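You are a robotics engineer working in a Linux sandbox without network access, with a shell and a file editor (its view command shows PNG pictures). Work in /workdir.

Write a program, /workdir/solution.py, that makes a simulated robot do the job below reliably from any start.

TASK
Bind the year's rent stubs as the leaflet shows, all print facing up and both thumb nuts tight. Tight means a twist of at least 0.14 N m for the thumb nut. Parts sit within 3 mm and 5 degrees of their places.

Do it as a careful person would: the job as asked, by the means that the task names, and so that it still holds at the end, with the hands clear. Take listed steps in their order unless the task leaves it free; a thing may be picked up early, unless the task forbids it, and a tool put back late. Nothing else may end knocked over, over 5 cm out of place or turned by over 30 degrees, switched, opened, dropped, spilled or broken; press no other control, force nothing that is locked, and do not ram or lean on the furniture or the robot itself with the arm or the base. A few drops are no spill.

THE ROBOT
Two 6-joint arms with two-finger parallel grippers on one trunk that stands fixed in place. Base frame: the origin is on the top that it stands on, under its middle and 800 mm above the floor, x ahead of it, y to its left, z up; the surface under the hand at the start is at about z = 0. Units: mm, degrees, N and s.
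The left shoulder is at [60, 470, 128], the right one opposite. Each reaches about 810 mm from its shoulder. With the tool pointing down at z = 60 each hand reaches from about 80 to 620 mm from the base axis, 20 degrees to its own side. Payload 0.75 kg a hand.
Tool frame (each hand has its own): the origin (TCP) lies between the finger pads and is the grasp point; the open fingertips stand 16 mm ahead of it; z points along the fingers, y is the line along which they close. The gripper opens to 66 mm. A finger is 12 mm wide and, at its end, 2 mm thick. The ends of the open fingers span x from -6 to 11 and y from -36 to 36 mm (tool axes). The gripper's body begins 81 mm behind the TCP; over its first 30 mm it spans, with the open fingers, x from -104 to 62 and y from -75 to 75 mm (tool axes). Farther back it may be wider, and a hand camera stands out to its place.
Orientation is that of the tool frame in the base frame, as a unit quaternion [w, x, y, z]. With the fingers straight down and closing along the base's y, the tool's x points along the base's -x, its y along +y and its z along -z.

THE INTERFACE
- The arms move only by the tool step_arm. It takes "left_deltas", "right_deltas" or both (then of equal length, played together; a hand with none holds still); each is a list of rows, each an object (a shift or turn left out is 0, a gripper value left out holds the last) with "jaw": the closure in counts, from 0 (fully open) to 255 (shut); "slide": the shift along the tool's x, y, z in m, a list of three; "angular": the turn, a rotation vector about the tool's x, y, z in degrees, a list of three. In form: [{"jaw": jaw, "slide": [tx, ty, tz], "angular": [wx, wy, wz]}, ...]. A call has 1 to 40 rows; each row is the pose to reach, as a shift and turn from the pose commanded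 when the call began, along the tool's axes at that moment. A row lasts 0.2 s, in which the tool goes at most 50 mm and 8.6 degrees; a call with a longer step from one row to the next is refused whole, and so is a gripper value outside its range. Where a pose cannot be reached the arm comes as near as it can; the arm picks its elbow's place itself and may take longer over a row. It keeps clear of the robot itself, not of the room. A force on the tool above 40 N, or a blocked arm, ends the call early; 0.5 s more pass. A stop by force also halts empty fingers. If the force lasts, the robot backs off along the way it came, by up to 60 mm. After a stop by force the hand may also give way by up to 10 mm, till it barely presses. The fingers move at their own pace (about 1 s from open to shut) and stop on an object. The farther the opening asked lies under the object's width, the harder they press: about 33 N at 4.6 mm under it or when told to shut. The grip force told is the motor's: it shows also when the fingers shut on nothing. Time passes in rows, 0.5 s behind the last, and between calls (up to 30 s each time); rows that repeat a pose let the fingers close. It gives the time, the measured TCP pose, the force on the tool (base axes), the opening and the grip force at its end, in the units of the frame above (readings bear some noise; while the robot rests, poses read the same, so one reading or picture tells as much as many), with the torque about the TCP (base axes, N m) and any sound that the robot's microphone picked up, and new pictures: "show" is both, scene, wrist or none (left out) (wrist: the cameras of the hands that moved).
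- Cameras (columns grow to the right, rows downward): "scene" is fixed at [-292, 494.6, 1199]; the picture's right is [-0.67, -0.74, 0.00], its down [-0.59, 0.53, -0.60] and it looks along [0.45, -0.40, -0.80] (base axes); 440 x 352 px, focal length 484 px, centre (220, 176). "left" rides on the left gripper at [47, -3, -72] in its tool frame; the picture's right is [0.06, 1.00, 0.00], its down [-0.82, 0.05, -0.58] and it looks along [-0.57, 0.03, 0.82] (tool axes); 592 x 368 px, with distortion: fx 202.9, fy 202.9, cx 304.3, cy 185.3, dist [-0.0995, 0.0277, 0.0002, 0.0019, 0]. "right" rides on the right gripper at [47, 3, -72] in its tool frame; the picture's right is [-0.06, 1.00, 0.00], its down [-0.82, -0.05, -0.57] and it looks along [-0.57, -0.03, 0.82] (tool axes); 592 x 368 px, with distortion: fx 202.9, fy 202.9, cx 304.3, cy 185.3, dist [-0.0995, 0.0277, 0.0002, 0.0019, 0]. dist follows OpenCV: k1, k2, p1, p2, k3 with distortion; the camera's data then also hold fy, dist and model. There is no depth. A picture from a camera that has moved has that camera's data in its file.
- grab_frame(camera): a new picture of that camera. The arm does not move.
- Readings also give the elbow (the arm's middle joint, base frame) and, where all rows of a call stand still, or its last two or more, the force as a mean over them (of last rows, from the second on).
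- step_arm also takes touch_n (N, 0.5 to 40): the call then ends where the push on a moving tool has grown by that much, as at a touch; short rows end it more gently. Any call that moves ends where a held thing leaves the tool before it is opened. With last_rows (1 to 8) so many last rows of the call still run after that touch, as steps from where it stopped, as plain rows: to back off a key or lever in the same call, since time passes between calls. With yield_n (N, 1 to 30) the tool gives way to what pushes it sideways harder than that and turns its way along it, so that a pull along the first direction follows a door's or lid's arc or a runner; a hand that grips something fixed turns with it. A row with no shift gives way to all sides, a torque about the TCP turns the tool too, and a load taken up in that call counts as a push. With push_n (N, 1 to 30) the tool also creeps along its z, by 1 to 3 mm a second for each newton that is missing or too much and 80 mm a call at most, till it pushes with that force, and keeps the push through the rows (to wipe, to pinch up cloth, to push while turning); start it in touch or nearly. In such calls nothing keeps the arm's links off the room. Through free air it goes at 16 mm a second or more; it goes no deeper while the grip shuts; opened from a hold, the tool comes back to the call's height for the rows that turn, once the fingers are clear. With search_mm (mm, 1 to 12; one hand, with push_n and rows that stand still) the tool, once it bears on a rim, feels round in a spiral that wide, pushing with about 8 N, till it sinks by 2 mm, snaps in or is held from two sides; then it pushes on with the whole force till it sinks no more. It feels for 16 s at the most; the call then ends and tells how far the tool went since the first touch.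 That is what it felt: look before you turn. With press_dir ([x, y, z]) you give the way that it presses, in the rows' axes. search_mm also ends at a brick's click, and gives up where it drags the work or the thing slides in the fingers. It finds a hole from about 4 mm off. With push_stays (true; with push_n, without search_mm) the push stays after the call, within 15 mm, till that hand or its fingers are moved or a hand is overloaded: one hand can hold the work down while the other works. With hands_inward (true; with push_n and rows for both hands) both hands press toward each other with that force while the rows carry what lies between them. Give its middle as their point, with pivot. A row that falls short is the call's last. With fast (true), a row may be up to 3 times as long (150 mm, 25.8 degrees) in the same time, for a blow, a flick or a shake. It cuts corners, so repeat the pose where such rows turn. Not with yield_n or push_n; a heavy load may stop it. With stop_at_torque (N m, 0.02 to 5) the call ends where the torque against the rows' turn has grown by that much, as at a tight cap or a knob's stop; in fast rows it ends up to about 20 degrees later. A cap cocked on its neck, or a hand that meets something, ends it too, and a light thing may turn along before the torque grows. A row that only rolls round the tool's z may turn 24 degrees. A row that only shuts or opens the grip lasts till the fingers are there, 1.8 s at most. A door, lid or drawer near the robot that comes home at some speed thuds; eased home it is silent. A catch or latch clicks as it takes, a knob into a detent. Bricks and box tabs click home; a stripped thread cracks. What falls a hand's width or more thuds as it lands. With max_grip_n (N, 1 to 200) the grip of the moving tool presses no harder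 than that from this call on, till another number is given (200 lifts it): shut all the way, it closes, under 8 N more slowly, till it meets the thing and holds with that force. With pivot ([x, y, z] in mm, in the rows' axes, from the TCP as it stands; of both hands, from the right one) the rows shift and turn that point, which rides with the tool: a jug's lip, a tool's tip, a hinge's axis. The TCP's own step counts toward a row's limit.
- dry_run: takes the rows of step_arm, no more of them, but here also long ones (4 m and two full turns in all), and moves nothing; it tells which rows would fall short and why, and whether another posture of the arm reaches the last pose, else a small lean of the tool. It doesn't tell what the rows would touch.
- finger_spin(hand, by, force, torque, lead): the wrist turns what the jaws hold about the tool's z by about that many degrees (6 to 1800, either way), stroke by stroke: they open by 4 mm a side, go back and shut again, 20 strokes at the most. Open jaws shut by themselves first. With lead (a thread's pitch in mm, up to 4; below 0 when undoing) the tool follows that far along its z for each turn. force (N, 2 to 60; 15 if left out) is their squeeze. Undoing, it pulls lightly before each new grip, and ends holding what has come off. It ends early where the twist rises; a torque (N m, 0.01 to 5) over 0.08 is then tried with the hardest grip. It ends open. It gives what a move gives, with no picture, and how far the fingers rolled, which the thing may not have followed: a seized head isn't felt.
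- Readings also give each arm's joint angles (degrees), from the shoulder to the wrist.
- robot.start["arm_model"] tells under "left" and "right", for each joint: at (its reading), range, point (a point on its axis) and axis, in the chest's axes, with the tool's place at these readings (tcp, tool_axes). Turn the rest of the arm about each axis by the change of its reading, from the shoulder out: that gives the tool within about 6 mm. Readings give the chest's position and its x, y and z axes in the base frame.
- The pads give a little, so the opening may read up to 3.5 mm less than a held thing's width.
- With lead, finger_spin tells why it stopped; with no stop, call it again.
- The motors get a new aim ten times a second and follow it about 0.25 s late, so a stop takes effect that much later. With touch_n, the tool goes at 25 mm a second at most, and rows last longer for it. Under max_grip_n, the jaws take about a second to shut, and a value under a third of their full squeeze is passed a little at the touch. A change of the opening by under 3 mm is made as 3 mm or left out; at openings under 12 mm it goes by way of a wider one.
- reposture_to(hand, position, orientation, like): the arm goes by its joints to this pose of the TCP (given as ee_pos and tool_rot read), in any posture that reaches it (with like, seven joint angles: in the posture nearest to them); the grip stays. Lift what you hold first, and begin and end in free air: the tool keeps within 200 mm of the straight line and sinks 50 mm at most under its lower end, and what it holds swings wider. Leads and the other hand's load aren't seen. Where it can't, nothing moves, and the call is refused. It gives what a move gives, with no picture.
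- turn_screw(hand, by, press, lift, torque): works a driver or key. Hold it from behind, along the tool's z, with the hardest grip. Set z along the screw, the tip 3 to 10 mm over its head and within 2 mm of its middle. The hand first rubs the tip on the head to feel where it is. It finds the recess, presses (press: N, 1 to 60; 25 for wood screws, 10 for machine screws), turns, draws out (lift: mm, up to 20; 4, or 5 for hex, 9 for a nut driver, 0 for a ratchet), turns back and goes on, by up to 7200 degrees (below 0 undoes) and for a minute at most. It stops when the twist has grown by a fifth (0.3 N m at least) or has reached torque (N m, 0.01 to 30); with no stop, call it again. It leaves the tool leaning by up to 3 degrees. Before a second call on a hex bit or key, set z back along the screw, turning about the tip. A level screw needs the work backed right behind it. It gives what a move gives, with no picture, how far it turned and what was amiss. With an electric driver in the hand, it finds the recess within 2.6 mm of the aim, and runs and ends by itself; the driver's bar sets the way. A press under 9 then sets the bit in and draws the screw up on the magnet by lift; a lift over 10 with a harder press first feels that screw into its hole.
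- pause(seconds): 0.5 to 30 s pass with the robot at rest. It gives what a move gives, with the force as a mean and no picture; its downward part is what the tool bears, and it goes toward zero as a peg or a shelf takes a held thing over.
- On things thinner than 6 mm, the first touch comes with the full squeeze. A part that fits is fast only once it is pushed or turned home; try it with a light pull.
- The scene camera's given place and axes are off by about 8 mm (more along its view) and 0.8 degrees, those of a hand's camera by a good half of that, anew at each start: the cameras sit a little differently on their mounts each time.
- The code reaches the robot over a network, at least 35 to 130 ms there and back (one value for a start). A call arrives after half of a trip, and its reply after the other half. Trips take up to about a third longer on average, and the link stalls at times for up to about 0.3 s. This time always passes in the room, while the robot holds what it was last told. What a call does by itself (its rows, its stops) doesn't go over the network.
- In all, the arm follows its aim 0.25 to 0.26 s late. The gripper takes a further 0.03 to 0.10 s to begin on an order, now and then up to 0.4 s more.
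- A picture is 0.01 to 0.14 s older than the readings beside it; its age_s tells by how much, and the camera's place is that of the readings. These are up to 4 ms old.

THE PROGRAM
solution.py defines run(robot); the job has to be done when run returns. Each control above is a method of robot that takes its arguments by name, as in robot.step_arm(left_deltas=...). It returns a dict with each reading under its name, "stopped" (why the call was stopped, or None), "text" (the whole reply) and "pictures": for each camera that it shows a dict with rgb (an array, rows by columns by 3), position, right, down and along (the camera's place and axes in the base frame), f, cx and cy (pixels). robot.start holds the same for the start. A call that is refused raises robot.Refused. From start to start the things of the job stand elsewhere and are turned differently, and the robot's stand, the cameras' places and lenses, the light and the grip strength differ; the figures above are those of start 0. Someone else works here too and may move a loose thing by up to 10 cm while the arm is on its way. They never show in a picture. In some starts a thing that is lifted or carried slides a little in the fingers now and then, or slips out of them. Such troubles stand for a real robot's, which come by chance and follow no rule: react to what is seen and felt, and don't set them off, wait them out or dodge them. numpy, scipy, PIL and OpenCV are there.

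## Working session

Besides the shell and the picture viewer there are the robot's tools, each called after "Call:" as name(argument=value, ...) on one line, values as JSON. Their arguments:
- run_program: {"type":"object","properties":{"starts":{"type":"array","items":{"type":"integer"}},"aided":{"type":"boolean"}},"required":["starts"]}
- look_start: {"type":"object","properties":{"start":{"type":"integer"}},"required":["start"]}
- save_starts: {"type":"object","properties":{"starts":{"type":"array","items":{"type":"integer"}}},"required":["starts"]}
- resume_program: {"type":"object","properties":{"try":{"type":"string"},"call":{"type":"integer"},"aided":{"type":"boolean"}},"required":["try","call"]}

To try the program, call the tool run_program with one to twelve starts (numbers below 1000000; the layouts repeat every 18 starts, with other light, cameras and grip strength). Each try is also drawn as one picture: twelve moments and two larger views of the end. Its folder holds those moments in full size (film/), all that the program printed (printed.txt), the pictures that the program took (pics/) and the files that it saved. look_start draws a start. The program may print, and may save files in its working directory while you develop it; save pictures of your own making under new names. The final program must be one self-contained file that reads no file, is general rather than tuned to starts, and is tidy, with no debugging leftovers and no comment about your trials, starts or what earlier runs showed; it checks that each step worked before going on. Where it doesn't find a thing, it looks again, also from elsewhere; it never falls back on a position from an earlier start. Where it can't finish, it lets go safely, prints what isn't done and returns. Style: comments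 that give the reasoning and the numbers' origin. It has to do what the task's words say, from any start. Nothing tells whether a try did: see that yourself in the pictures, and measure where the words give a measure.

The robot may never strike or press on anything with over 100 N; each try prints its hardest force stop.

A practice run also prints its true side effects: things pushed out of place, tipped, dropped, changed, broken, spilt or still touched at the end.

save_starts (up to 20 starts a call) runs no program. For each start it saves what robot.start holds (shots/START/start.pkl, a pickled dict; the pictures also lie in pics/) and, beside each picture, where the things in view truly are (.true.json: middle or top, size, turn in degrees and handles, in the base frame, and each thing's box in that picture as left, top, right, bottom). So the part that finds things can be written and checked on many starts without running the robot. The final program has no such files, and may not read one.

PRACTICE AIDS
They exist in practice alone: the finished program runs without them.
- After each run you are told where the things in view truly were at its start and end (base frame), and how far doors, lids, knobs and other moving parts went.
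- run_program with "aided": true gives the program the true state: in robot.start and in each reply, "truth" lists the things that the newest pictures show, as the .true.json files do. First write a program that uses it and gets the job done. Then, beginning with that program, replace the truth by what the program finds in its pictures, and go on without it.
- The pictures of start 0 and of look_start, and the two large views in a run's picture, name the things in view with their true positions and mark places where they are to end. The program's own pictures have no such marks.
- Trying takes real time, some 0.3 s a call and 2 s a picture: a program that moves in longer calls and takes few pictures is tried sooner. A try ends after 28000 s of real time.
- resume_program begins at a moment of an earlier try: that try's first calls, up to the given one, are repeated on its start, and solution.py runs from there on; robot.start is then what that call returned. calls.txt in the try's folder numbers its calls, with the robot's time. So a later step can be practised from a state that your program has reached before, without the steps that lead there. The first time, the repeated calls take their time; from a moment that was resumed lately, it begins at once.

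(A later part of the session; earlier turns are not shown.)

```bash
cd /workdir && cat src/a_head.py src/b_things.py
```

```text
"""Binds the year's rent stubs in the two-post binder, as the leaflet shows.

The holes have 0.75 mm of play on the posts, while the arms' readings are off by millimetres and
degrees. So everything is measured with the hand cameras, close to where it matters:

1. Both hands survey the desk from many sides; one fit gives the parts' places and the arms' faults.
2. The binder's back is brought to where both arms reach its posts.
3. Part by part is measured, picked up, measured again in the fingers, slid down the posts, and
   checked on the stack. What falls or has been moved is sought and taken anew.
4. One hand holds the binder down while the other screws each thumb nut tight, judged by its twist.
"""

from contextlib import suppress
from dataclasses import dataclass, replace
from itertools import cycle, islice, product

import cv2
import numpy as np
from numpy.linalg import inv, norm
from scipy.optimize import least_squares
from scipy.spatial.transform import Rotation


class Stuck(Exception):
    """A step has failed for good; the message says which."""


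class Dropped(Exception):
    """What a hand was carrying has left its fingers."""


# ---------------------------------------------------------------- geometry
# Poses are 4 x 4 matrices. Lengths are in mm and angles in degrees.

def pose(shift=(0, 0, 0), turn=(0, 0, 0)):
    result = np.eye(4)
    result[:3, :3] = cv2.Rodrigues(np.radians(np.array(turn, float)))[0]
    result[:3, 3] = shift
    return result


def turn_of(frame):
    """The rotation vector of a pose."""
    return Rotation.from_matrix(frame[:3, :3]).as_rotvec(degrees=True)


def gap(start, end):
    """Shift and turn from one pose to another, in the base's axes."""
    return np.r_[end[:3, 3] - start[:3, 3], turn_of(end[:3, :3] @ start[:3, :3].T)]


def nudged(frame, shift=(0, 0, 0), turn=(0, 0, 0)):
    """A pose shifted, and turned about its own origin, in the base's axes."""
    result = pose(turn=turn) @ frame
    result[:3, 3] = frame[:3, 3] + shift
    return result


def level(x, y, z, yaw):
    return pose((x, y, z), (0, 0, yaw))


def yaw_of(frame):
    return np.degrees(np.arctan2(frame[1, 0], frame[0, 0]))


def wrapped(angle):
    return (angle + 180) % 360 - 180


def carry(frame, points):
    return np.asarray(points, float) @ frame[:3, :3].T + frame[:3, 3]


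def unit(vectors):
    return vectors / (norm(vectors, axis=-1, keepdims=True) + 1e-12)


def box(frame, low, high):
    """A box as a solid: rows [n, d] such that n.p + d <= 0 holds inside."""
    return np.c_[np.r_[np.eye(3), -np.eye(3)], np.r_[np.negative(high), low]] @ inv(frame)


def meet(points, solids):
    """Whether any of the points lies in any of the solids."""
    return any((points @ solid[:, :3].T + solid[:, 3] < 0).all(1).any() for solid in solids)


DOWN = pose(turn=(0, 180, 0))   # the tool pointing down, seen from a level frame
HALF_TURN = pose(turn=(0, 0, 180))
CIRCLE = np.array([(np.cos(angle), np.sin(angle), 0) for angle in np.radians(range(0, 360, 5))])


# -------------------------------------------------------------- the things
# Sizes were measured in the hand cameras' pictures. A thing's frame lies in the
# middle of its top face, x along it, y toward its holes.

WOOD, GREY, PINK, MAROON, YELLOW, BRASS, GREEN, BLUE = range(8)

BOARD_TOP = 8.0
POST_X, POST_Y = 40.0, 15.0     # posts and holes lie at (+-POST_X, POST_Y)
POST_LENGTH = 69.0              # above the back
LEDGE = 10.5                    # so far below a tip is a step on which a hole's rim may catch
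NUT_SLIDE, PITCH = 7.4, 0.8     # a nut slides so far down its post, then the M5 thread takes it
TIPS = np.array([(x, POST_Y, POST_LENGTH) for x in (-POST_X, POST_X)])

# A nut's two cylinders: radius, and their ends from the middle of the head. A fallen nut comes to
# rest upright, upside down, or tilted to any side.
NUT_HEAD, NUT_COLLAR = (10.7, 5, -5), (6.3, -5, -9)
NUT_RESTS = [(0, 0), (180, 90), *product((25, 45, 65, 90, 115, 135, 155), range(0, 360, 10))]


@dataclass(eq=False)
class Thing:
    name: str
    colour: int
    size: tuple                 # length, width, thickness
    top: float                  # height of its top face where it is laid out
    side: int                   # laid out left (1) or right (-1) of the binder
    fields: tuple = ()          # white or grey ones, on its face: x from, x to, y from, y to
    tab: tuple = None           # index tab, likewise
    seat: tuple = (0, 0)        # where its middle belongs, over the back
    mirrors: tuple = ()         # colours of its surroundings that it takes on
    strict: bool = False        # whether a colour like its own counts as another
    pose: np.ndarray = None     # where it was last seen
    home: np.ndarray = None     # where it was first taken from
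    face_down: bool = False

    @property
    def labels(self):
        """The fields that show."""
        return () if self.face_down else self.fields

    @property
    def outline(self):
        length, width, _ = self.size
        return -length / 2, length / 2, -width / 2, width / 2

    @property
    def round(self):
        return self.size[0] == self.size[1]

    @property
    def sheet(self):
        """Whether it covers the stack."""
        return self.seat == (0, 0)

    @property
    def lies_level(self):
        """Whether it lies as flat and as high as it was laid out."""
        return abs(self.pose[2, 3] - self.top) < 4 and self.pose[2, 2] > np.cos(np.radians(3))

    @property
    def hues(self):
        """Its colour, and those that it passes for in odd light."""
        pairs = [pair for pair in ((PINK, MAROON), (YELLOW, BRASS)) if self.colour in pair and not self.strict]
        return sum(pairs, (self.colour, *self.mirrors))

    @property
    def symmetric(self):
        """Whether it is the same when turned end for end."""
        return not (self.labels or self.tab)

    @property
    def yaws(self):
        """The turns worth telling apart in a first search."""
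        half = 0 if self.round else 90 if self.symmetric else 180
        return -90 + np.arange(-half, half + 1, 6)

    @property
    def holes(self):
        """Their lower ends."""
        holes = (TIPS - (*self.seat, 0)) * (1, 1, 0) - (0, 0, self.size[2])
        return holes[abs(holes[:, 0]) < self.size[0] / 2]

    def corners(self):
        x0, x1, y0, y1 = self.outline
        return np.array([(x, y, 0) for x in (x0, x1) for y in (y0, y1)])

    def solid(self, frame, margin):
        length, width, thickness = self.size
        return box(frame, np.array([-length / 2, -width / 2, -thickness]) - margin,
                   np.array([length / 2, width / 2, 0]) + margin)

    def colours_at(self, x, y):
        """Its look from above, with a rim of wood; -1 where anything may show."""
        def outside(rect):
            return np.max([rect[0] - x, x - rect[1], rect[2] - y, y - rect[3]], axis=0)
        away = np.hypot(x, y) - self.size[0] / 2 if self.round else outside(self.outline)
        if self.tab:
            away = np.minimum(away, outside(self.tab))
        # Seen at a slant, the side faces cover the ground next to the outline.
        skirt = self.size[2] / 2
        colours = np.where((away > skirt) & (away < skirt + 8), WOOD, -1)
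        colours[away <= 0] = self.colour
        for label in self.labels:
            colours[outside(label) <= 0] = GREY
        return colours

    def edges(self, eye):
        """Points where its colour ends as seen from eye, and the outward normals."""
        if self.round:
            normals = CIRCLE[CIRCLE @ eye < self.size[0]]       # a nut's side mirrors other colours
            return normals * self.size[0] / 2, normals
        points, normals = border(self.outline)
        if self.tab:
            clear = (normals[:, 0] < 1) | (points[:, 1] < self.tab[2] - 2) | (points[:, 1] > self.tab[3] + 2)
            tab_points, tab_normals = border(self.tab)
            free = tab_normals[:, 0] > -1
            points, normals = np.r_[points[clear], tab_points[free]], np.r_[normals[clear], tab_normals[free]]
        # A side that faces the eye has the same colour and ends at its lower edge.
        points[((eye - points) * normals).sum(1) > 0, 2] = -self.size[2]
        for label in self.labels:
            label_points, label_normals = border(label)
            points, normals = np.r_[points, label_points], np.r_[normals, -label_normals]
        return points, normals


class LeafletFoot(Thing):
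    """The leaflet's white lower margin, with the riser's wood before and beside it; given a side, only that end."""

    def colours_at(self, x, y):
        beyond = (-self.side * x if self.side else abs(x)) - self.size[0] / 2
        colours = np.where((y > (-4 if self.side else -20)) & (y < 8) & (beyond < 16), WOOD, -1)
        colours[(y >= 0) & (y < 8) & (beyond < 0)] = GREY
        return colours


def border(rect):
    """Points round a rectangle, clear of its blurred corners, and their outward normals."""
    x0, x1, y0, y1 = rect
    xs, ys = (np.linspace(a + 2.5, b - 2.5, int((b - a) / 3)) for a, b in ((x0, x1), (y0, y1)))
    rows = [(x, y, 0, 0, n, 0) for y, n in ((y0, -1), (y1, 1)) for x in xs]
    rows += [(x, y, 0, n, 0, 0) for x, n in ((x0, -1), (x1, 1)) for y in ys]
    return np.hsplit(np.array(rows, float), 2)


def leaflet_order():
    """What goes over the posts, from the bottom up, as the leaflet shows it."""
    parts = []
    for i, (name, colour) in enumerate((("pink", PINK), ("yellow", YELLOW), ("green", GREEN), ("blue", BLUE))):
        parts.append(Thing(name + " stub block", colour, (120, 52, 11), 19.0, 1, fields=((-54, 54, -23, 7),)))
        parts.append(Thing(name + " divider", colour, (120, 52, 1.6), 16.6, -1,
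                           tab=(60, 69, 13 * i - 26, 13 * i - 13)))
    parts.append(Thing("cover", MAROON, (120, 52, 3), 18.0, -1, fields=((-39, 39, -20.8, 3.3),)))
    parts.append(Thing("clamp bar", GREY, (112, 14, 4), 19.0, 1, seat=(0, POST_Y)))
    for name, x in (("right", POST_X), ("left", -POST_X)):
        parts.append(Thing(name + " thumb nut", BRASS, (21.8, 21.8, 14), 22.0, 1, seat=(x, POST_Y)))
    return parts
```

```bash
cd /workdir && cat src/c_arm.py src/d_vision.py | head -c 29000
```

```text
# ----------------------------------------------------------------- the arms

JOINTS = [0, 1, 3, 4, 5, 6]     # the third of the seven readings is no joint
OPENING = 66.0
FINGERTIP = 16.0                # from the TCP along the tool
TRAVEL_HEIGHT = 120.0           # of the TCP: what it holds clears the posts by over 20 mm

# How the true arm differs from its readings, and how much to expect of each: joint
# offsets, sag per unit of lever, shift of its foot, shift and turn of its camera.
OFFSETS, SAG, FOOT, LENS_SHIFT, LENS_TURN = np.split(np.arange(19), [6, 10, 13, 16])
FAULT_SPREAD = np.r_[1.5, 1.5, 1.5, 3, 3, 4, [0.1] * 4, [6] * 3, [5] * 3, [0.5] * 3]

# Friction keeps a joint still till its aim is PLAY degrees from it (measured by stepping each
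# joint to and fro). Gravity shifts that band by BIAS, and by DROOP per unit of lever.
PLAY = np.array([0.26, 0.62, 0.45, 0.08, 0.1, 0.32])
BIAS = np.array([0, 0.25, -0.55, 0, -0.1, 0])
DROOP = np.array([0, 0.16, 0, 0, 0, 0])
LEAD = np.array([BIAS - PLAY, BIAS + PLAY])         # aim less reading, going down and going up


class Arm:
    """One arm, steered by the true pose of its tool rather than by its readings."""

    def __init__(self, robot, name, pair):
        self.robot, self.name, self.pair = robot, name, pair
        self.side = 1 if name == "left" else -1
        start, model = robot.start, robot.start["arm_model"][name]
        chest = pose(start["chest position"])
        chest[:3, :3] = Rotation.from_matrix(np.transpose(start["chest axes"])).as_matrix()
        self.rest = np.array(model["at"])[JOINTS]
        self.limits = np.array(model["range"])[JOINTS]
        self.pivots = carry(chest, model["point"])[JOINTS]
        self.axes = unit(np.array(model["axis"])[JOINTS]) @ chest[:3, :3].T
        self.rest_tool = chest @ pose(model["tcp"], turn_of(np.transpose(model["tool_axes"])))
        self.clockwise = np.sign(self.axes[5] @ self.rest_tool[:3, 2])      # the last joint's sense
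        shot = start["pictures"][name]
        lens_axes = np.transpose([shot["right"], shot["down"], shot["along"]])
        self.lens = inv(self.rest_tool) @ pose(shot["position"], turn_of(lens_axes))
        self.faults = np.zeros(len(FAULT_SPREAD))
        self.lead = LEAD.copy()
        self.idle = []                      # twists read while the wrist rolled clockwise without load
        self.balance = None                 # its camera's white balance
        self.lack = self.sense = None       # of each joint in the last move
        self.held = self.grip = None        # a thing and its pose in the tool
        self.read(start)
        self.aim, self.aim_known = self.aim_for(self.q, 0), False

    def read(self, reply):
        """Joint angles come rounded to 0.1 degree, a millimetre at the tool; the pose refines them."""
        q = np.array(reply[self.name + "_joint angles"])[JOINTS]
        w, x, y, z = reply[self.name + "_tool_rot"]
        told = pose(reply[self.name + "_ee_pos"], Rotation.from_quat([x, y, z, w]).as_rotvec(degrees=True))
        tool, jacobian = self.chain(q)
        self.q = q + np.linalg.solve(jacobian.T @ jacobian + np.eye(6), jacobian.T @ gap(tool, told))
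        self.width = reply[self.name + "_width"]
        self.push, self.twist = reply[self.name + "_force"][2], -told[:3, 2] @ reply[self.name + "_ft_torque"]

    def chain(self, q):
        """The tool of a faultless arm, and its shift and turn per degree of each joint."""
        frame, axes, pivots = np.eye(4), [], []
        for axis, pivot, angle in zip(self.axes, self.pivots, q - self.rest):
            axes.append(frame[:3, :3] @ axis)
            pivots.append(carry(frame, pivot))
            joint = pose(turn=axis * angle)
            joint[:3, 3] = pivot - joint[:3, :3] @ pivot
            frame = frame @ joint
        tool = frame @ self.rest_tool
        return tool, np.c_[np.radians(np.cross(axes, tool[:3, 3] - pivots)), axes].T

    def true_chain(self, q):
        bent = q + self.faults[OFFSETS]
        bent[1:5] += self.faults[SAG] * self.chain(q)[1][2, 1:5]
        tool, jacobian = self.chain(bent)
        return nudged(tool, self.faults[FOOT]), jacobian

    @property
    def tool(self):
        return self.true_chain(self.q)[0]

    @property
    def wrist(self):
        """How far the tool is rolled clockwise from the middle of its range."""
        return self.clockwise * self.q[5]

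    @property
    def mount(self):
        return nudged(self.lens, self.faults[LENS_SHIFT], self.faults[LENS_TURN])

    def joints_for(self, target, q):
        """The readings, near q, at which the tool truly is at target."""
        for _ in range(25):
            tool, jacobian = self.true_chain(q)
            step = np.linalg.solve(jacobian.T @ jacobian + 1e-4 * np.eye(6), jacobian.T @ gap(tool, target))
            q = q + step / max(1, abs(step).max() / 20)
            if abs(step).max() < 0.02:
                break
        return q

    def room(self, target):
        """How many degrees the joints have to spare at target; below 0 if it is out of reach."""
        q = wrapped(self.joints_for(target, self.rest))
        if norm(gap(self.true_chain(q)[0], target)) > 0.5 or q[2] < 25:    # the elbow is straight at 11
            return -1
        return min((q - self.limits[:, 0]).min(), (self.limits[:, 1] - q).min())

    def call(self, control, **arguments):
        reply = getattr(self.robot, control)(**arguments)
        self.read(reply)
        return reply

    def step(self, rows, **options):
        """False if the call was cut short; both arms then hold the poses that they have."""
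        reply = self.call("step_arm", **{self.name + "_deltas": rows}, **options)
        cut_short = reply["stopped"] or "out of reach" in reply["text"]
        if cut_short:
            for arm in self.pair:
                arm.read(reply)
                arm.aim, arm.aim_known = arm.aim_for(arm.q, 0), False
        if self.held and not self.has(self.held):
            raise Dropped
        return not cut_short

    def has(self, thing):
        """Whether the fingers are as far apart as the thing is wide; the pads give by up to 3.5 mm."""
        return -4 < self.width - thing.size[1] < 2.5

    @property
    def askew(self):
        """Whether what it holds has tilted too far to go over a post. A nut's tilt only shows as a shift."""
        return abs(self.grip[0, 3]) > 4 if self.held.round else self.grip[2, 2] > -np.cos(np.radians(12))

    def path(self, targets, pace):
        """Joint angles along straight lines through the targets, about pace mm apart."""
        path, start = [self.q], self.tool
        targets = [a for a, b in zip(targets, targets[1:]) if norm(gap(a, b)) > 1] + [targets[-1]]
        for target in targets:
            # Roll and tilt are blended apart, so that the roll goes the way the wrist allows.
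            change = inv(start) @ target
            roll = np.degrees(np.arctan2(change[1, 0] - change[0, 1], change[0, 0] + change[1, 1]))
            tilt = turn_of(change @ pose(turn=(0, 0, -roll)))
            shift = target[:3, 3] - start[:3, 3]
            unrolled = self.joints_for(nudged(start @ pose(turn=tilt), shift), path[-1])[5]
            roll = self.clockwise * (wrapped(unrolled + self.clockwise * roll) - unrolled)
            count = int(max(norm(shift), 4.5 * np.hypot(norm(tilt), roll)) / pace) + 1
            shares = np.arange(1, count + 1) / count
            if count > 1 and target is targets[-1]:     # ease in, or the joints overshoot
                shares = np.r_[shares[:-1], 1 - 0.4 / count, 1 - 0.1 / count, 1]
            for share in shares:
                frame = start @ pose(turn=share * tilt) @ pose(turn=(0, 0, share * roll))
                path.append(self.joints_for(nudged(frame, share * shift), path[-1]))
            start = target

    def aim_for(self, q, sense):
        return q + self.lead.mean(0) + sense * np.ptp(self.lead, axis=0) / 2 + DROOP * self.chain(q)[1][2]

    def reset_aim(self):
        """Rows count from the pose last commanded. At the start and after a stop it has to be set anew."""
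        self.aim, self.aim_known = self.aim_for(self.q, 0), True
        tool = self.chain(self.aim)[0]
        self.call("reposture_to", hand=self.name, position=list(tool[:3, 3]), like=list(np.insert(self.aim, 2, 0)),
                  orientation=list(np.roll(Rotation.from_matrix(tool[:3, :3]).as_quat(), 1)))

    def move(self, *targets, pace=30, opening=None):
        """Goes through the targets, aiming each joint ahead by its play."""
        path, aims = self.path(targets, pace), []
        sense, turned_at = np.zeros(6), path[0]
        for q in path[1:]:
            # A joint that need not move is aimed at the middle of its play, where it keeps still.
            moved = abs(q - turned_at) > 0.03
            sense, turned_at = np.where(moved, np.sign(q - turned_at), sense), np.where(moved, q, turned_at)
            aim = self.aim_for(q, sense)
            last = aims[-1] if aims else self.aim
            stride = gap(self.chain(last)[0], self.chain(aim)[0])
            pieces = int(max(norm(stride[:3]) / 48, norm(stride[3:]) / 8.3)) + 1    # a row's limits
            aims += list(np.linspace(last, aim, pieces + 1)[1:])
        for first in range(0, len(aims), 40):
            origin, batch = inv(self.chain(self.aim)[0]), aims[first:first + 40]
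            rows, self.aim = [row(origin @ self.chain(aim)[0]) for aim in batch], batch[-1]
            if opening is not None:
                rows[0]["jaw"] = jaw_for(opening)
            if not self.step(rows):
                return False
        self.lack, self.sense = path[-1] - self.q, sense
        return True

    def roll(self, q, wrist):
        """Goes to the joint angles q, a few mm away at most, and rolls the tool there by the last joint.

        The other joints creep to their aims meanwhile, so these are put in the middle of their play.
        """
        origin = inv(self.chain(self.aim)[0])
        self.aim = np.r_[self.aim_for(q, 0)[:5], self.aim[5]]
        first, angle = origin @ self.chain(self.aim)[0], wrist - self.clockwise * self.aim[5]
        self.aim[5] = self.clockwise * wrist
        turns = np.linspace(0, angle, int(abs(angle) / 23) + 2)     # a row that only rolls may turn by 24
        return self.step([row(first @ pose(turn=(0, 0, turn))) for turn in turns])

    def learn(self, rate):
        """What a joint lacks after a move in free air teaches its play; at the wrist it is mostly noise."""
        if not self.aim_known:
            return
        sides = np.array([np.where(self.sense < 0, 1, 0.4), np.where(self.sense > 0, 1, 0.4)])
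        self.lead += rate * sides * self.lack * (0.8, 1, 0.6, 0.3, 0.3, 0.4)
        self.lead = self.lead.clip(LEAD - PLAY - 0.2, LEAD + PLAY + 0.2)

    def settle(self, target, across, height, tries=4):
        """Corrects the tool in free air till it is within so many mm of target."""
        for _ in range(tries):
            error = gap(self.tool, target)
            if norm(error[:2]) + 0.5 * abs(error[5]) < across and abs(error[2]) < height or not self.move(target):
                break
            self.learn(0.6)

    def rise(self, height):
        """The pose straight above the tool, at that height at least."""
        return nudged(self.tool, (0, 0, max(0, height - self.tool[2, 3])))

    def travel(self, target, opening=None):
        """Goes up, across and down."""
        if not self.aim_known:
            self.move(self.rise(TRAVEL_HEIGHT))
            self.reset_aim()
        over = nudged(target, (0, 0, max(0, TRAVEL_HEIGHT - target[2, 3])))
        if self.move(self.rise(TRAVEL_HEIGHT), over, target, opening=opening):
            self.learn(0.25)

    def shut(self, force, opening=0):
        self.step([{"jaw": jaw_for(opening)}] * 2, max_grip_n=force)

    def open(self, opening=OPENING):
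        self.held = None
        self.step([{"jaw": jaw_for(opening)}])

    def look(self):
        return View(self, self.robot.grab_frame(camera=self.name)["pictures"][self.name])


def row(change):
    return {"slide": list(change[:3, 3] / 1000), "angular": list(turn_of(change))}


def jaw_for(opening):
    return int(round(255 * (1 - min(opening, OPENING) / OPENING)))


# ------------------------------------------------------------------- seeing

def classify(rgb, light, balance):
    """The colour name of each pixel. Ratios of the channels don't change in shadow.

    Typical (log R/G, log B/G): wood (0.19, -0.27), paper and steel (0.02, -0.04), pink (0.42, 0.07),
    maroon (0.55, 0.04), yellow (0.09, -0.7), brass (0.28, -1.15), green (-0.31, -0.33), blue
    (-0.25, 0.22). The limits lie between them. Maroon is also less than half as bright as pink.
    """
    red, green, blue = np.moveaxis(np.log(rgb + np.float32(2)), -1, 0)
    a, b = red - green, blue - green
    # In bright light a colour's strongest channel burns out; the other two still tell it from paper.
    red_burnt, _, blue_burnt = np.moveaxis(rgb > 243 * np.minimum(balance, 1), -1, 0)
    colours = np.full(a.shape, WOOD, np.int8)
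    colours[(a - b < 0.21) & (abs(a) < 0.15) & (b < 0.15) & ~(red_burnt & (b < -0.13))] = GREY
    reddish = (a + 0.9 * b > 0.25) & (a > 0.2) | red_burnt & ((b > 0.02) | (a > 0.07) & ((b > 0) | blue_burnt))
    colours[reddish] = PINK
    colours[reddish & (green - np.log(light) < 3 * (a - 0.49) - 0.55)] = MAROON
    yellowish = (b + 1.3 * a < -0.25) & (b < -0.35) & (a > -0.1)
    colours[yellowish] = YELLOW
    colours[yellowish & (a - 0.2 * b > 0.37)] = BRASS
    colours[(a < -0.12) & (b < -0.12)] = GREEN
    colours[(a < -0.1) & ((b > 0.1) | blue_burnt)] = BLUE
    return colours


NEAR, WIDE = (7, 4, 2), (14, 7, 4, 2)       # pixels within which a fit seeks edges, round by round


def square(cell, half):
    return np.meshgrid(*[cell * np.arange(-half, half + 1)] * 2)


class View:
    """A hand camera's picture with the place that it was taken from."""

    def __init__(self, arm, shot):
        self.arm, self.q, self.width = arm, arm.q, arm.width
        self.focal = np.array([shot["f"], shot["fy"]])
        self.centre = np.array([shot["cx"], shot["cy"]])
        self.distortion = shot["dist"]
        # The upper third of the picture is free of the fingers and mostly shows wood. In a camera's
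        # first picture, from high above the desk, that tells its colour cast.
        wood = shot["rgb"][:len(shot["rgb"]) // 3:4, ::4].reshape(-1, 3) + 2.0
        if arm.balance is None:
            arm.balance = np.exp((0.19, 0, -0.27)) / np.median((wood / wood[:, 1:2])[wood[:, 0] < 252], axis=0)
        self.rgb = np.ascontiguousarray((shot["rgb"] * arm.balance).round().clip(0, 255), np.uint8)
        self.light = np.percentile(wood[:, 1], 60)
        self.place()

    def place(self):
        self.tool = self.arm.true_chain(self.q)[0]
        self.camera = self.tool @ self.arm.mount
        # Each finger is a wedge; these five planes enclose its outline in the pictures.
        wedge = np.array([(0, -1, 0, 0), (0, 1, 0.7, -14), (1, -0.05, 0.2, -13), (-1, 0, 0.15, -7),
                          (0, 0, 1, -FINGERTIP - 2)])
        self.solids = [wedge * (1, s, 1, 1) @ inv(self.tool @ pose((0, s * self.width / 2, 0))) for s in (1, -1)]

    def pixels(self, points):
        ray = carry(inv(self.camera), points)
        depth = np.maximum(ray[..., 2], 1)
        x, y = np.clip(ray[..., 0] / depth, -3, 3), np.clip(ray[..., 1] / depth, -3, 3)
        k1, k2, p1, p2, _ = self.distortion
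        r2 = x * x + y * y
        gain = 1 + k1 * r2 + k2 * r2 * r2 + 2 * p1 * y + 2 * p2 * x
        return np.stack([x * gain + p2 * r2, y * gain + p1 * r2], -1) * self.focal + self.centre

    def sees(self, points):
        """Which points lie in the picture with none of the known solids in the way."""
        pixels, eye = self.pixels(points), self.camera[:3, 3]
        seen = ((pixels > 3) & (pixels < np.array(self.rgb.shape[1::-1]) - 4)).all(-1)
        for solid in self.solids:
            slope = (points - eye) @ solid[:, :3].T + 1e-9
            cut = -(solid[:, :3] @ eye + solid[:, 3]) / slope
            seen &= np.where(slope < 0, cut, 0).max(-1).clip(0) >= np.where(slope > 0, cut, 1).min(-1).clip(None, 1)
        return seen

    def sample(self, pixels):
        grid = pixels.reshape(len(pixels), -1, 2).astype(np.float32)
        values = cv2.remap(self.rgb, grid, None, cv2.INTER_LINEAR, borderMode=cv2.BORDER_REPLICATE)
        return values.reshape(pixels.shape[:-1] + (3,)).astype(np.float32)

    def colours(self, rgb):
        return classify(rgb, self.light, self.arm.balance)

    def search(self, thing, around, reach, yaws):
        """The level pose, at the height of around, whose look matches best, and the match (up to 1)."""
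        cell = 2.0
        half = int((norm(thing.size[:2]) / 2 + 18) / cell)
        x, y = square(cell, half + int(reach / cell))
        ground = np.stack([x, y, 0 * x], -1) + around
        colours = self.colours(cv2.GaussianBlur(self.sample(self.pixels(ground)), (3, 3), 0.6))
        seen = self.sees(ground)
        names = sorted({WOOD, thing.colour} | ({GREY} if thing.labels else set()))
        if thing.colour == BRASS:
            colours[colours == YELLOW] = BRASS
        if thing.labels or thing.side:      # any other colour may be the ground that it lies on
            colours[~np.isin(colours, names)] = WOOD
        signs = np.stack([np.where(colours == name, 1, -1) * seen for name in names], -1).astype(np.float32)
        x, y = square(cell, half)
        best = (None, -1)
        for yaw in yaws:
            cos, sin = np.cos(np.radians(yaw)), np.sin(np.radians(yaw))
            look = thing.colours_at(cos * x + sin * y, cos * y - sin * x)
            shares = np.stack([(look == name) / (look == name).sum() for name in names], -1)
            # Each colour counts for where it belongs and against where another does.
            weights = (len(names) * shares - shares.sum(-1, keepdims=True)) / (2 * len(names) * (len(names) - 1))
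            _, match, _, at = cv2.minMaxLoc(cv2.matchTemplate(signs, weights.astype(np.float32), cv2.TM_CCORR))
            if match > best[1]:
                best = (level(*ground[at[1] + half, at[0] + half], yaw), match)
        return best

    def trace(self, thing, frame, reach):
        """Seeks the thing's edges within reach pixels of where frame puts them.

        Gives the points of the thing that should show, where each was found (NaN if not) and the
        edge's normal in the picture.
        """
        points, normals = thing.edges(carry(inv(frame), self.camera[:3, 3]))
        seen = self.sees(carry(frame, points))
        points, normals = points[seen], normals[seen]
        if not len(points):
            return points, points[:, :2], points[:, :2]
        at = self.pixels(carry(frame, points))
        along = unit(self.pixels(carry(frame, points + np.cross((0, 0, 0.1), normals))) - at)
        across = along[:, ::-1] * (-1, 1)
        steps = np.arange(-reach - 4, reach + 4.1, 0.5)
        profile = self.sample(at[:, None, None] + steps[:, None, None] * across[:, None, None]
                              + np.arange(-1.5, 2)[:, None] * along[:, None, None]).mean(2)
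        inside = np.isin(self.colours(profile), thing.hues)
        windows = np.lib.stride_tricks.sliding_window_view(inside, 17, axis=1)
        score = windows[..., 3:8].mean(-1) - windows[..., 9:14].mean(-1) - 0.1 * abs(steps[8:-8]) / reach
        first = score.argmax(1)
        # The blur mixes the two colours in proportion to light, not to pixel values. The outer
        # colour's own direction is left out, so that a shadow on it doesn't shift the edge.
        light = (profile[np.arange(len(at))[:, None], first[:, None] + np.arange(17)] / 255) ** 2.2
        inner, outer = light[:, 1:4].mean(1), unit(light[:, -4:-1].mean(1))
        key = inner - outer * (inner * outer).sum(1, keepdims=True)
        share = (light[:, 3:-3] * key[:, None]).sum(2) / ((inner * key).sum(1, keepdims=True) + 1e-9)
        offset = steps[first + 8] + (share.clip(-0.2, 1.2).sum(1) - 5.5) / 2
        offset[score.max(1) < 0.6] = np.nan
        return points, at + offset[:, None] * across, across

    def fit(self, thing, guess, spread, reaches=NEAR):
        """The pose near guess that puts the thing's edges on the picture's, and the share of them found.

        spread is how far guess may be off: mm along, and degrees about, the thing's own axes.
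        """
        change, spread, share = np.zeros(6), np.array(spread, float), 0
        for reach in reaches:
            points, found, across = self.trace(thing, guess @ pose(change[:3], change[3:]), reach)
            good = np.isfinite(found[:, 0])
            if good.sum() < 10:
                return guess, 0

            def misses(c):
                at = self.pixels(carry(guess @ pose(c[:3], c[3:]), points[good]))
                return ((at - found[good]) * across[good]).sum(1)
            for _ in range(4):
                miss = misses(change)
                slopes = np.transpose([(misses(change + d) - miss) / 0.01 for d in 0.01 * np.eye(6)])
                weighted = slopes.T / (1 + (miss / (0.3 * reach)) ** 2)
                change = change - np.linalg.solve(weighted @ slopes + np.diag(spread ** -2),
                                                  weighted @ miss + change / spread ** 2)
            share = (abs(misses(change)) < 1).sum() / len(points)
        return guess @ pose(change[:3], change[3:]), share

    def tip(self, around, reach):
        """Where a post's tip shows in the level plane through around, and how clearly (up to 1)."""
        cell, half, eye = 0.25, 44, self.camera[:3, 3]
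        x, y = square(cell, half + int(reach / cell))
        plane = np.stack([x, y, 0 * x], -1) + around
        red, green, blue = np.moveaxis(np.log(self.sample(self.pixels(plane)) + 2), -1, 0)
        grey = (1 - np.hypot(red - green, blue - green) / 0.4).clip(0, 0.85) * self.sees(plane)
        # Seen from the eye, the thread's cross-sections cover a row of discs in that plane.
        depths = np.arange(12)[:, None, None]
        shrink = depths / (eye[2] - around[2] + depths)
        x, y = square(cell, half)
        away = (np.hypot(x - shrink * (eye - around)[0], y - shrink * (eye - around)[1])
                - (1 - shrink) * np.minimum(1.5 + depths, 2.5))
        rim = away.min(0) * np.exp(-away.min(0) ** 2 / 2) * (away.argmin(0) < len(depths) - 1)
        weights = rim.clip(None, 0) / rim.clip(None, 0).sum() - rim.clip(0) / rim.clip(0).sum()
        _, contrast, _, at = cv2.minMaxLoc(cv2.matchTemplate(grey, weights.astype(np.float32), cv2.TM_CCORR))
        found = plane[at[1] + half, at[0] + half]
        # Where a finger cuts the post off, it would seem to end there.
        return found, contrast * self.sees(found + np.array([(3, 0, 0), (-3, 0, 0), (0, 3, 0), (0, -3, 0)])).all()

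    def posts(self, frame, reach):
        """The binder's pose by its two tips; None unless both show clearly."""
        tips, contrasts = zip(*[self.tip(tip, reach) for tip in carry(frame, TIPS)])
        # The farther tip is seen at a slant that blurs where it ends, so it only gives the direction.
        near, line = norm(tips - self.camera[:3, 3], axis=1).argmin(), tips[1] - tips[0]
        found = level(*tips[near], np.degrees(np.arctan2(line[1], line[0]))) @ pose(-TIPS[near])
        return found if min(contrasts) > 0.12 and -12 < norm(line) - 2 * POST_X < 5 else None

    def patch(self, frame, rect):
        """x, y and colour of the points of a rectangle in that frame, as far as they show."""
        x, y = np.mgrid[rect[0]:rect[1]:1.5, rect[2]:rect[3]:1.5]
        points = carry(frame, np.stack([x, y, 0 * x], -1))
        seen = self.sees(points)
        return x[seen], y[seen], self.colours(self.sample(self.pixels(points)))[seen]

    def likeness(self, thing, frame):
        """How much of the thing's colour, or of its labels if that is less, shows where frame puts it."""
        x, y, colours = self.patch(frame, np.add(thing.outline, (3, -3, 3, -3)))
        coloured, shows = thing.colours_at(x, y) == thing.colour, np.isin(colours, thing.hues)
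        return min([hits.mean() for hits in (shows[coloured], ~shows[~coloured]) if len(hits) > 30], default=0)

    def share(self, hues, frame, x, y, length, width):
        """How much of a place in that frame has these colours."""
        _, _, colours = self.patch(frame, (x - length / 2, x + length / 2, y - width / 2, y + width / 2))
        return np.isin(colours, hues).sum() / max(len(colours), 1)

    def clutter(self, frame, *place):
        """How much of it isn't bare wood."""
        return self.share(range(GREY, BLUE + 1), frame, *place)

    def tab_shows(self, card, frame):
        return self.share(card.colour, frame, np.mean(card.tab[:2]), np.mean(card.tab[2:]), 5, 8)

    def lettered(self, frame):
        """Whether a card's lettering shows. Its strokes cover a quarter of this strip or more; the back is blank."""
        x, y = np.mgrid[-28:28:0.5, -13:-1:0.5]
        strip = carry(frame, np.stack([x, y, 0 * x], -1))
        brightness, seen = np.log(self.sample(self.pixels(strip)).mean(-1) + 2), self.sees(strip)
        return (cv2.morphologyEx(brightness, cv2.MORPH_BLACKHAT, np.ones((9, 9)))[seen] > 0.15).sum() > seen.sum() / 12

    def right_way_round(self, card, frame):
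        """frame, or frame turned end for end: whichever has lettering and tab in place. Notes which face is up."""
        frames = frame, frame @ HALF_TURN
        card.face_down = not any(map(self.lettered, frames))
        return max(frames, key=lambda at: self.lettered(at) + self.tab_shows(card, at) / 2)

    def sits(self, part, seat):
        """Whether a part shows near its seat, print up. Beside the posts it would stand out over the stack's edge."""
        for shift in product((0, -2, 2, -4, 4), repeat=2):
            at, edge = seat @ pose((*shift, 0)), -part.size[1] / 2
            overhang = max(self.share((part.colour, *part.mirrors), at, x, edge - 8, 12, 4) for x in (-49, 49))
            if overhang < 0.4 and self.likeness(part, at) > 0.75:
                if not part.tab or self.lettered(at) and self.tab_shows(part, at) > 0.5:
                    return True
        return False

    def lies_flat(self, part, seat):
        """Whether a part has come all the way down the posts: any higher, it would look larger."""
        frame, share = self.fit(replace(part, strict=True), seat, (3, 3, 3, 0.5, 2, 2))
        return share > 0.6 and (carry(frame, part.holes) - carry(seat, part.holes))[:, 2].max() < 3.5

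    def nut_rests(self, around):
        """For each of NUT_RESTS, how well outline and bore match a nut near there, and the ray to its head."""
        eye, cell, half = self.camera[:3, 3], 0.5, 32
        ray = unit(around - eye)
        right = unit(np.cross(self.camera[:3, 1], ray))
        plane = np.array([right, np.cross(ray, right)])     # square to the line of sight
        points = around + np.stack(square(cell, 2 * half), -1) @ plane
        _, green, blue = np.moveaxis(np.log(self.sample(self.pixels(points)) + 2), -1, 0)
        brass = ((green - blue - 0.4) / 0.6).clip(0, 1)     # 0 on wood, 1 on brass
        pits = np.tanh(cv2.morphologyEx(green, cv2.MORPH_BLACKHAT, np.ones((15, 15))) / 0.4)
        matches, rays = [], []
        for tilt, yaw in NUT_RESTS:
            axes = (level(0, 0, 0, yaw) @ pose(turn=(0, -tilt, 0)))[:3, :3]

            def outline(*cylinders):
                """Weights that give the contrast across their outline."""
                shape = np.zeros((2 * half + 1,) * 2, np.float32)
                for radius, *ends in cylinders:
                    rims = np.concatenate([radius * CIRCLE + (0, 0, z) for z in ends]) @ axes.T @ plane.T
                    cv2.fillConvexPoly(shape, cv2.convexHull(np.int32(16 * (rims / cell + half))), 1, shift=4)
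                shape -= cv2.GaussianBlur(shape, None, 3)
                return shape / shape.clip(0).sum()
            # Whether the bore opens in the head or in the collar is all that tells up from down.
            facing = float(-axes[:, 2] @ ray)
            bore = (2.6, NUT_HEAD[1] if facing > 0 else NUT_COLLAR[2])
            weights = np.dstack([outline(NUT_HEAD, NUT_COLLAR), abs(facing) / 2 * outline(bore)])
            _, match, _, at = cv2.minMaxLoc(cv2.matchTemplate(np.dstack([brass, pits]), weights, cv2.TM_CCORR))
            matches.append(match - 0.1 * abs(facing))       # a bore that should show and doesn't counts against it
            rays.append(unit(points[at[1] + half, at[0] + half] - eye))
        return np.array(matches), np.array(rays)


def nut_rest(views, head):
    """A nut's tilt, a level frame in its head with x toward the collar, and the match; head is a first guess."""
    for _ in range
```

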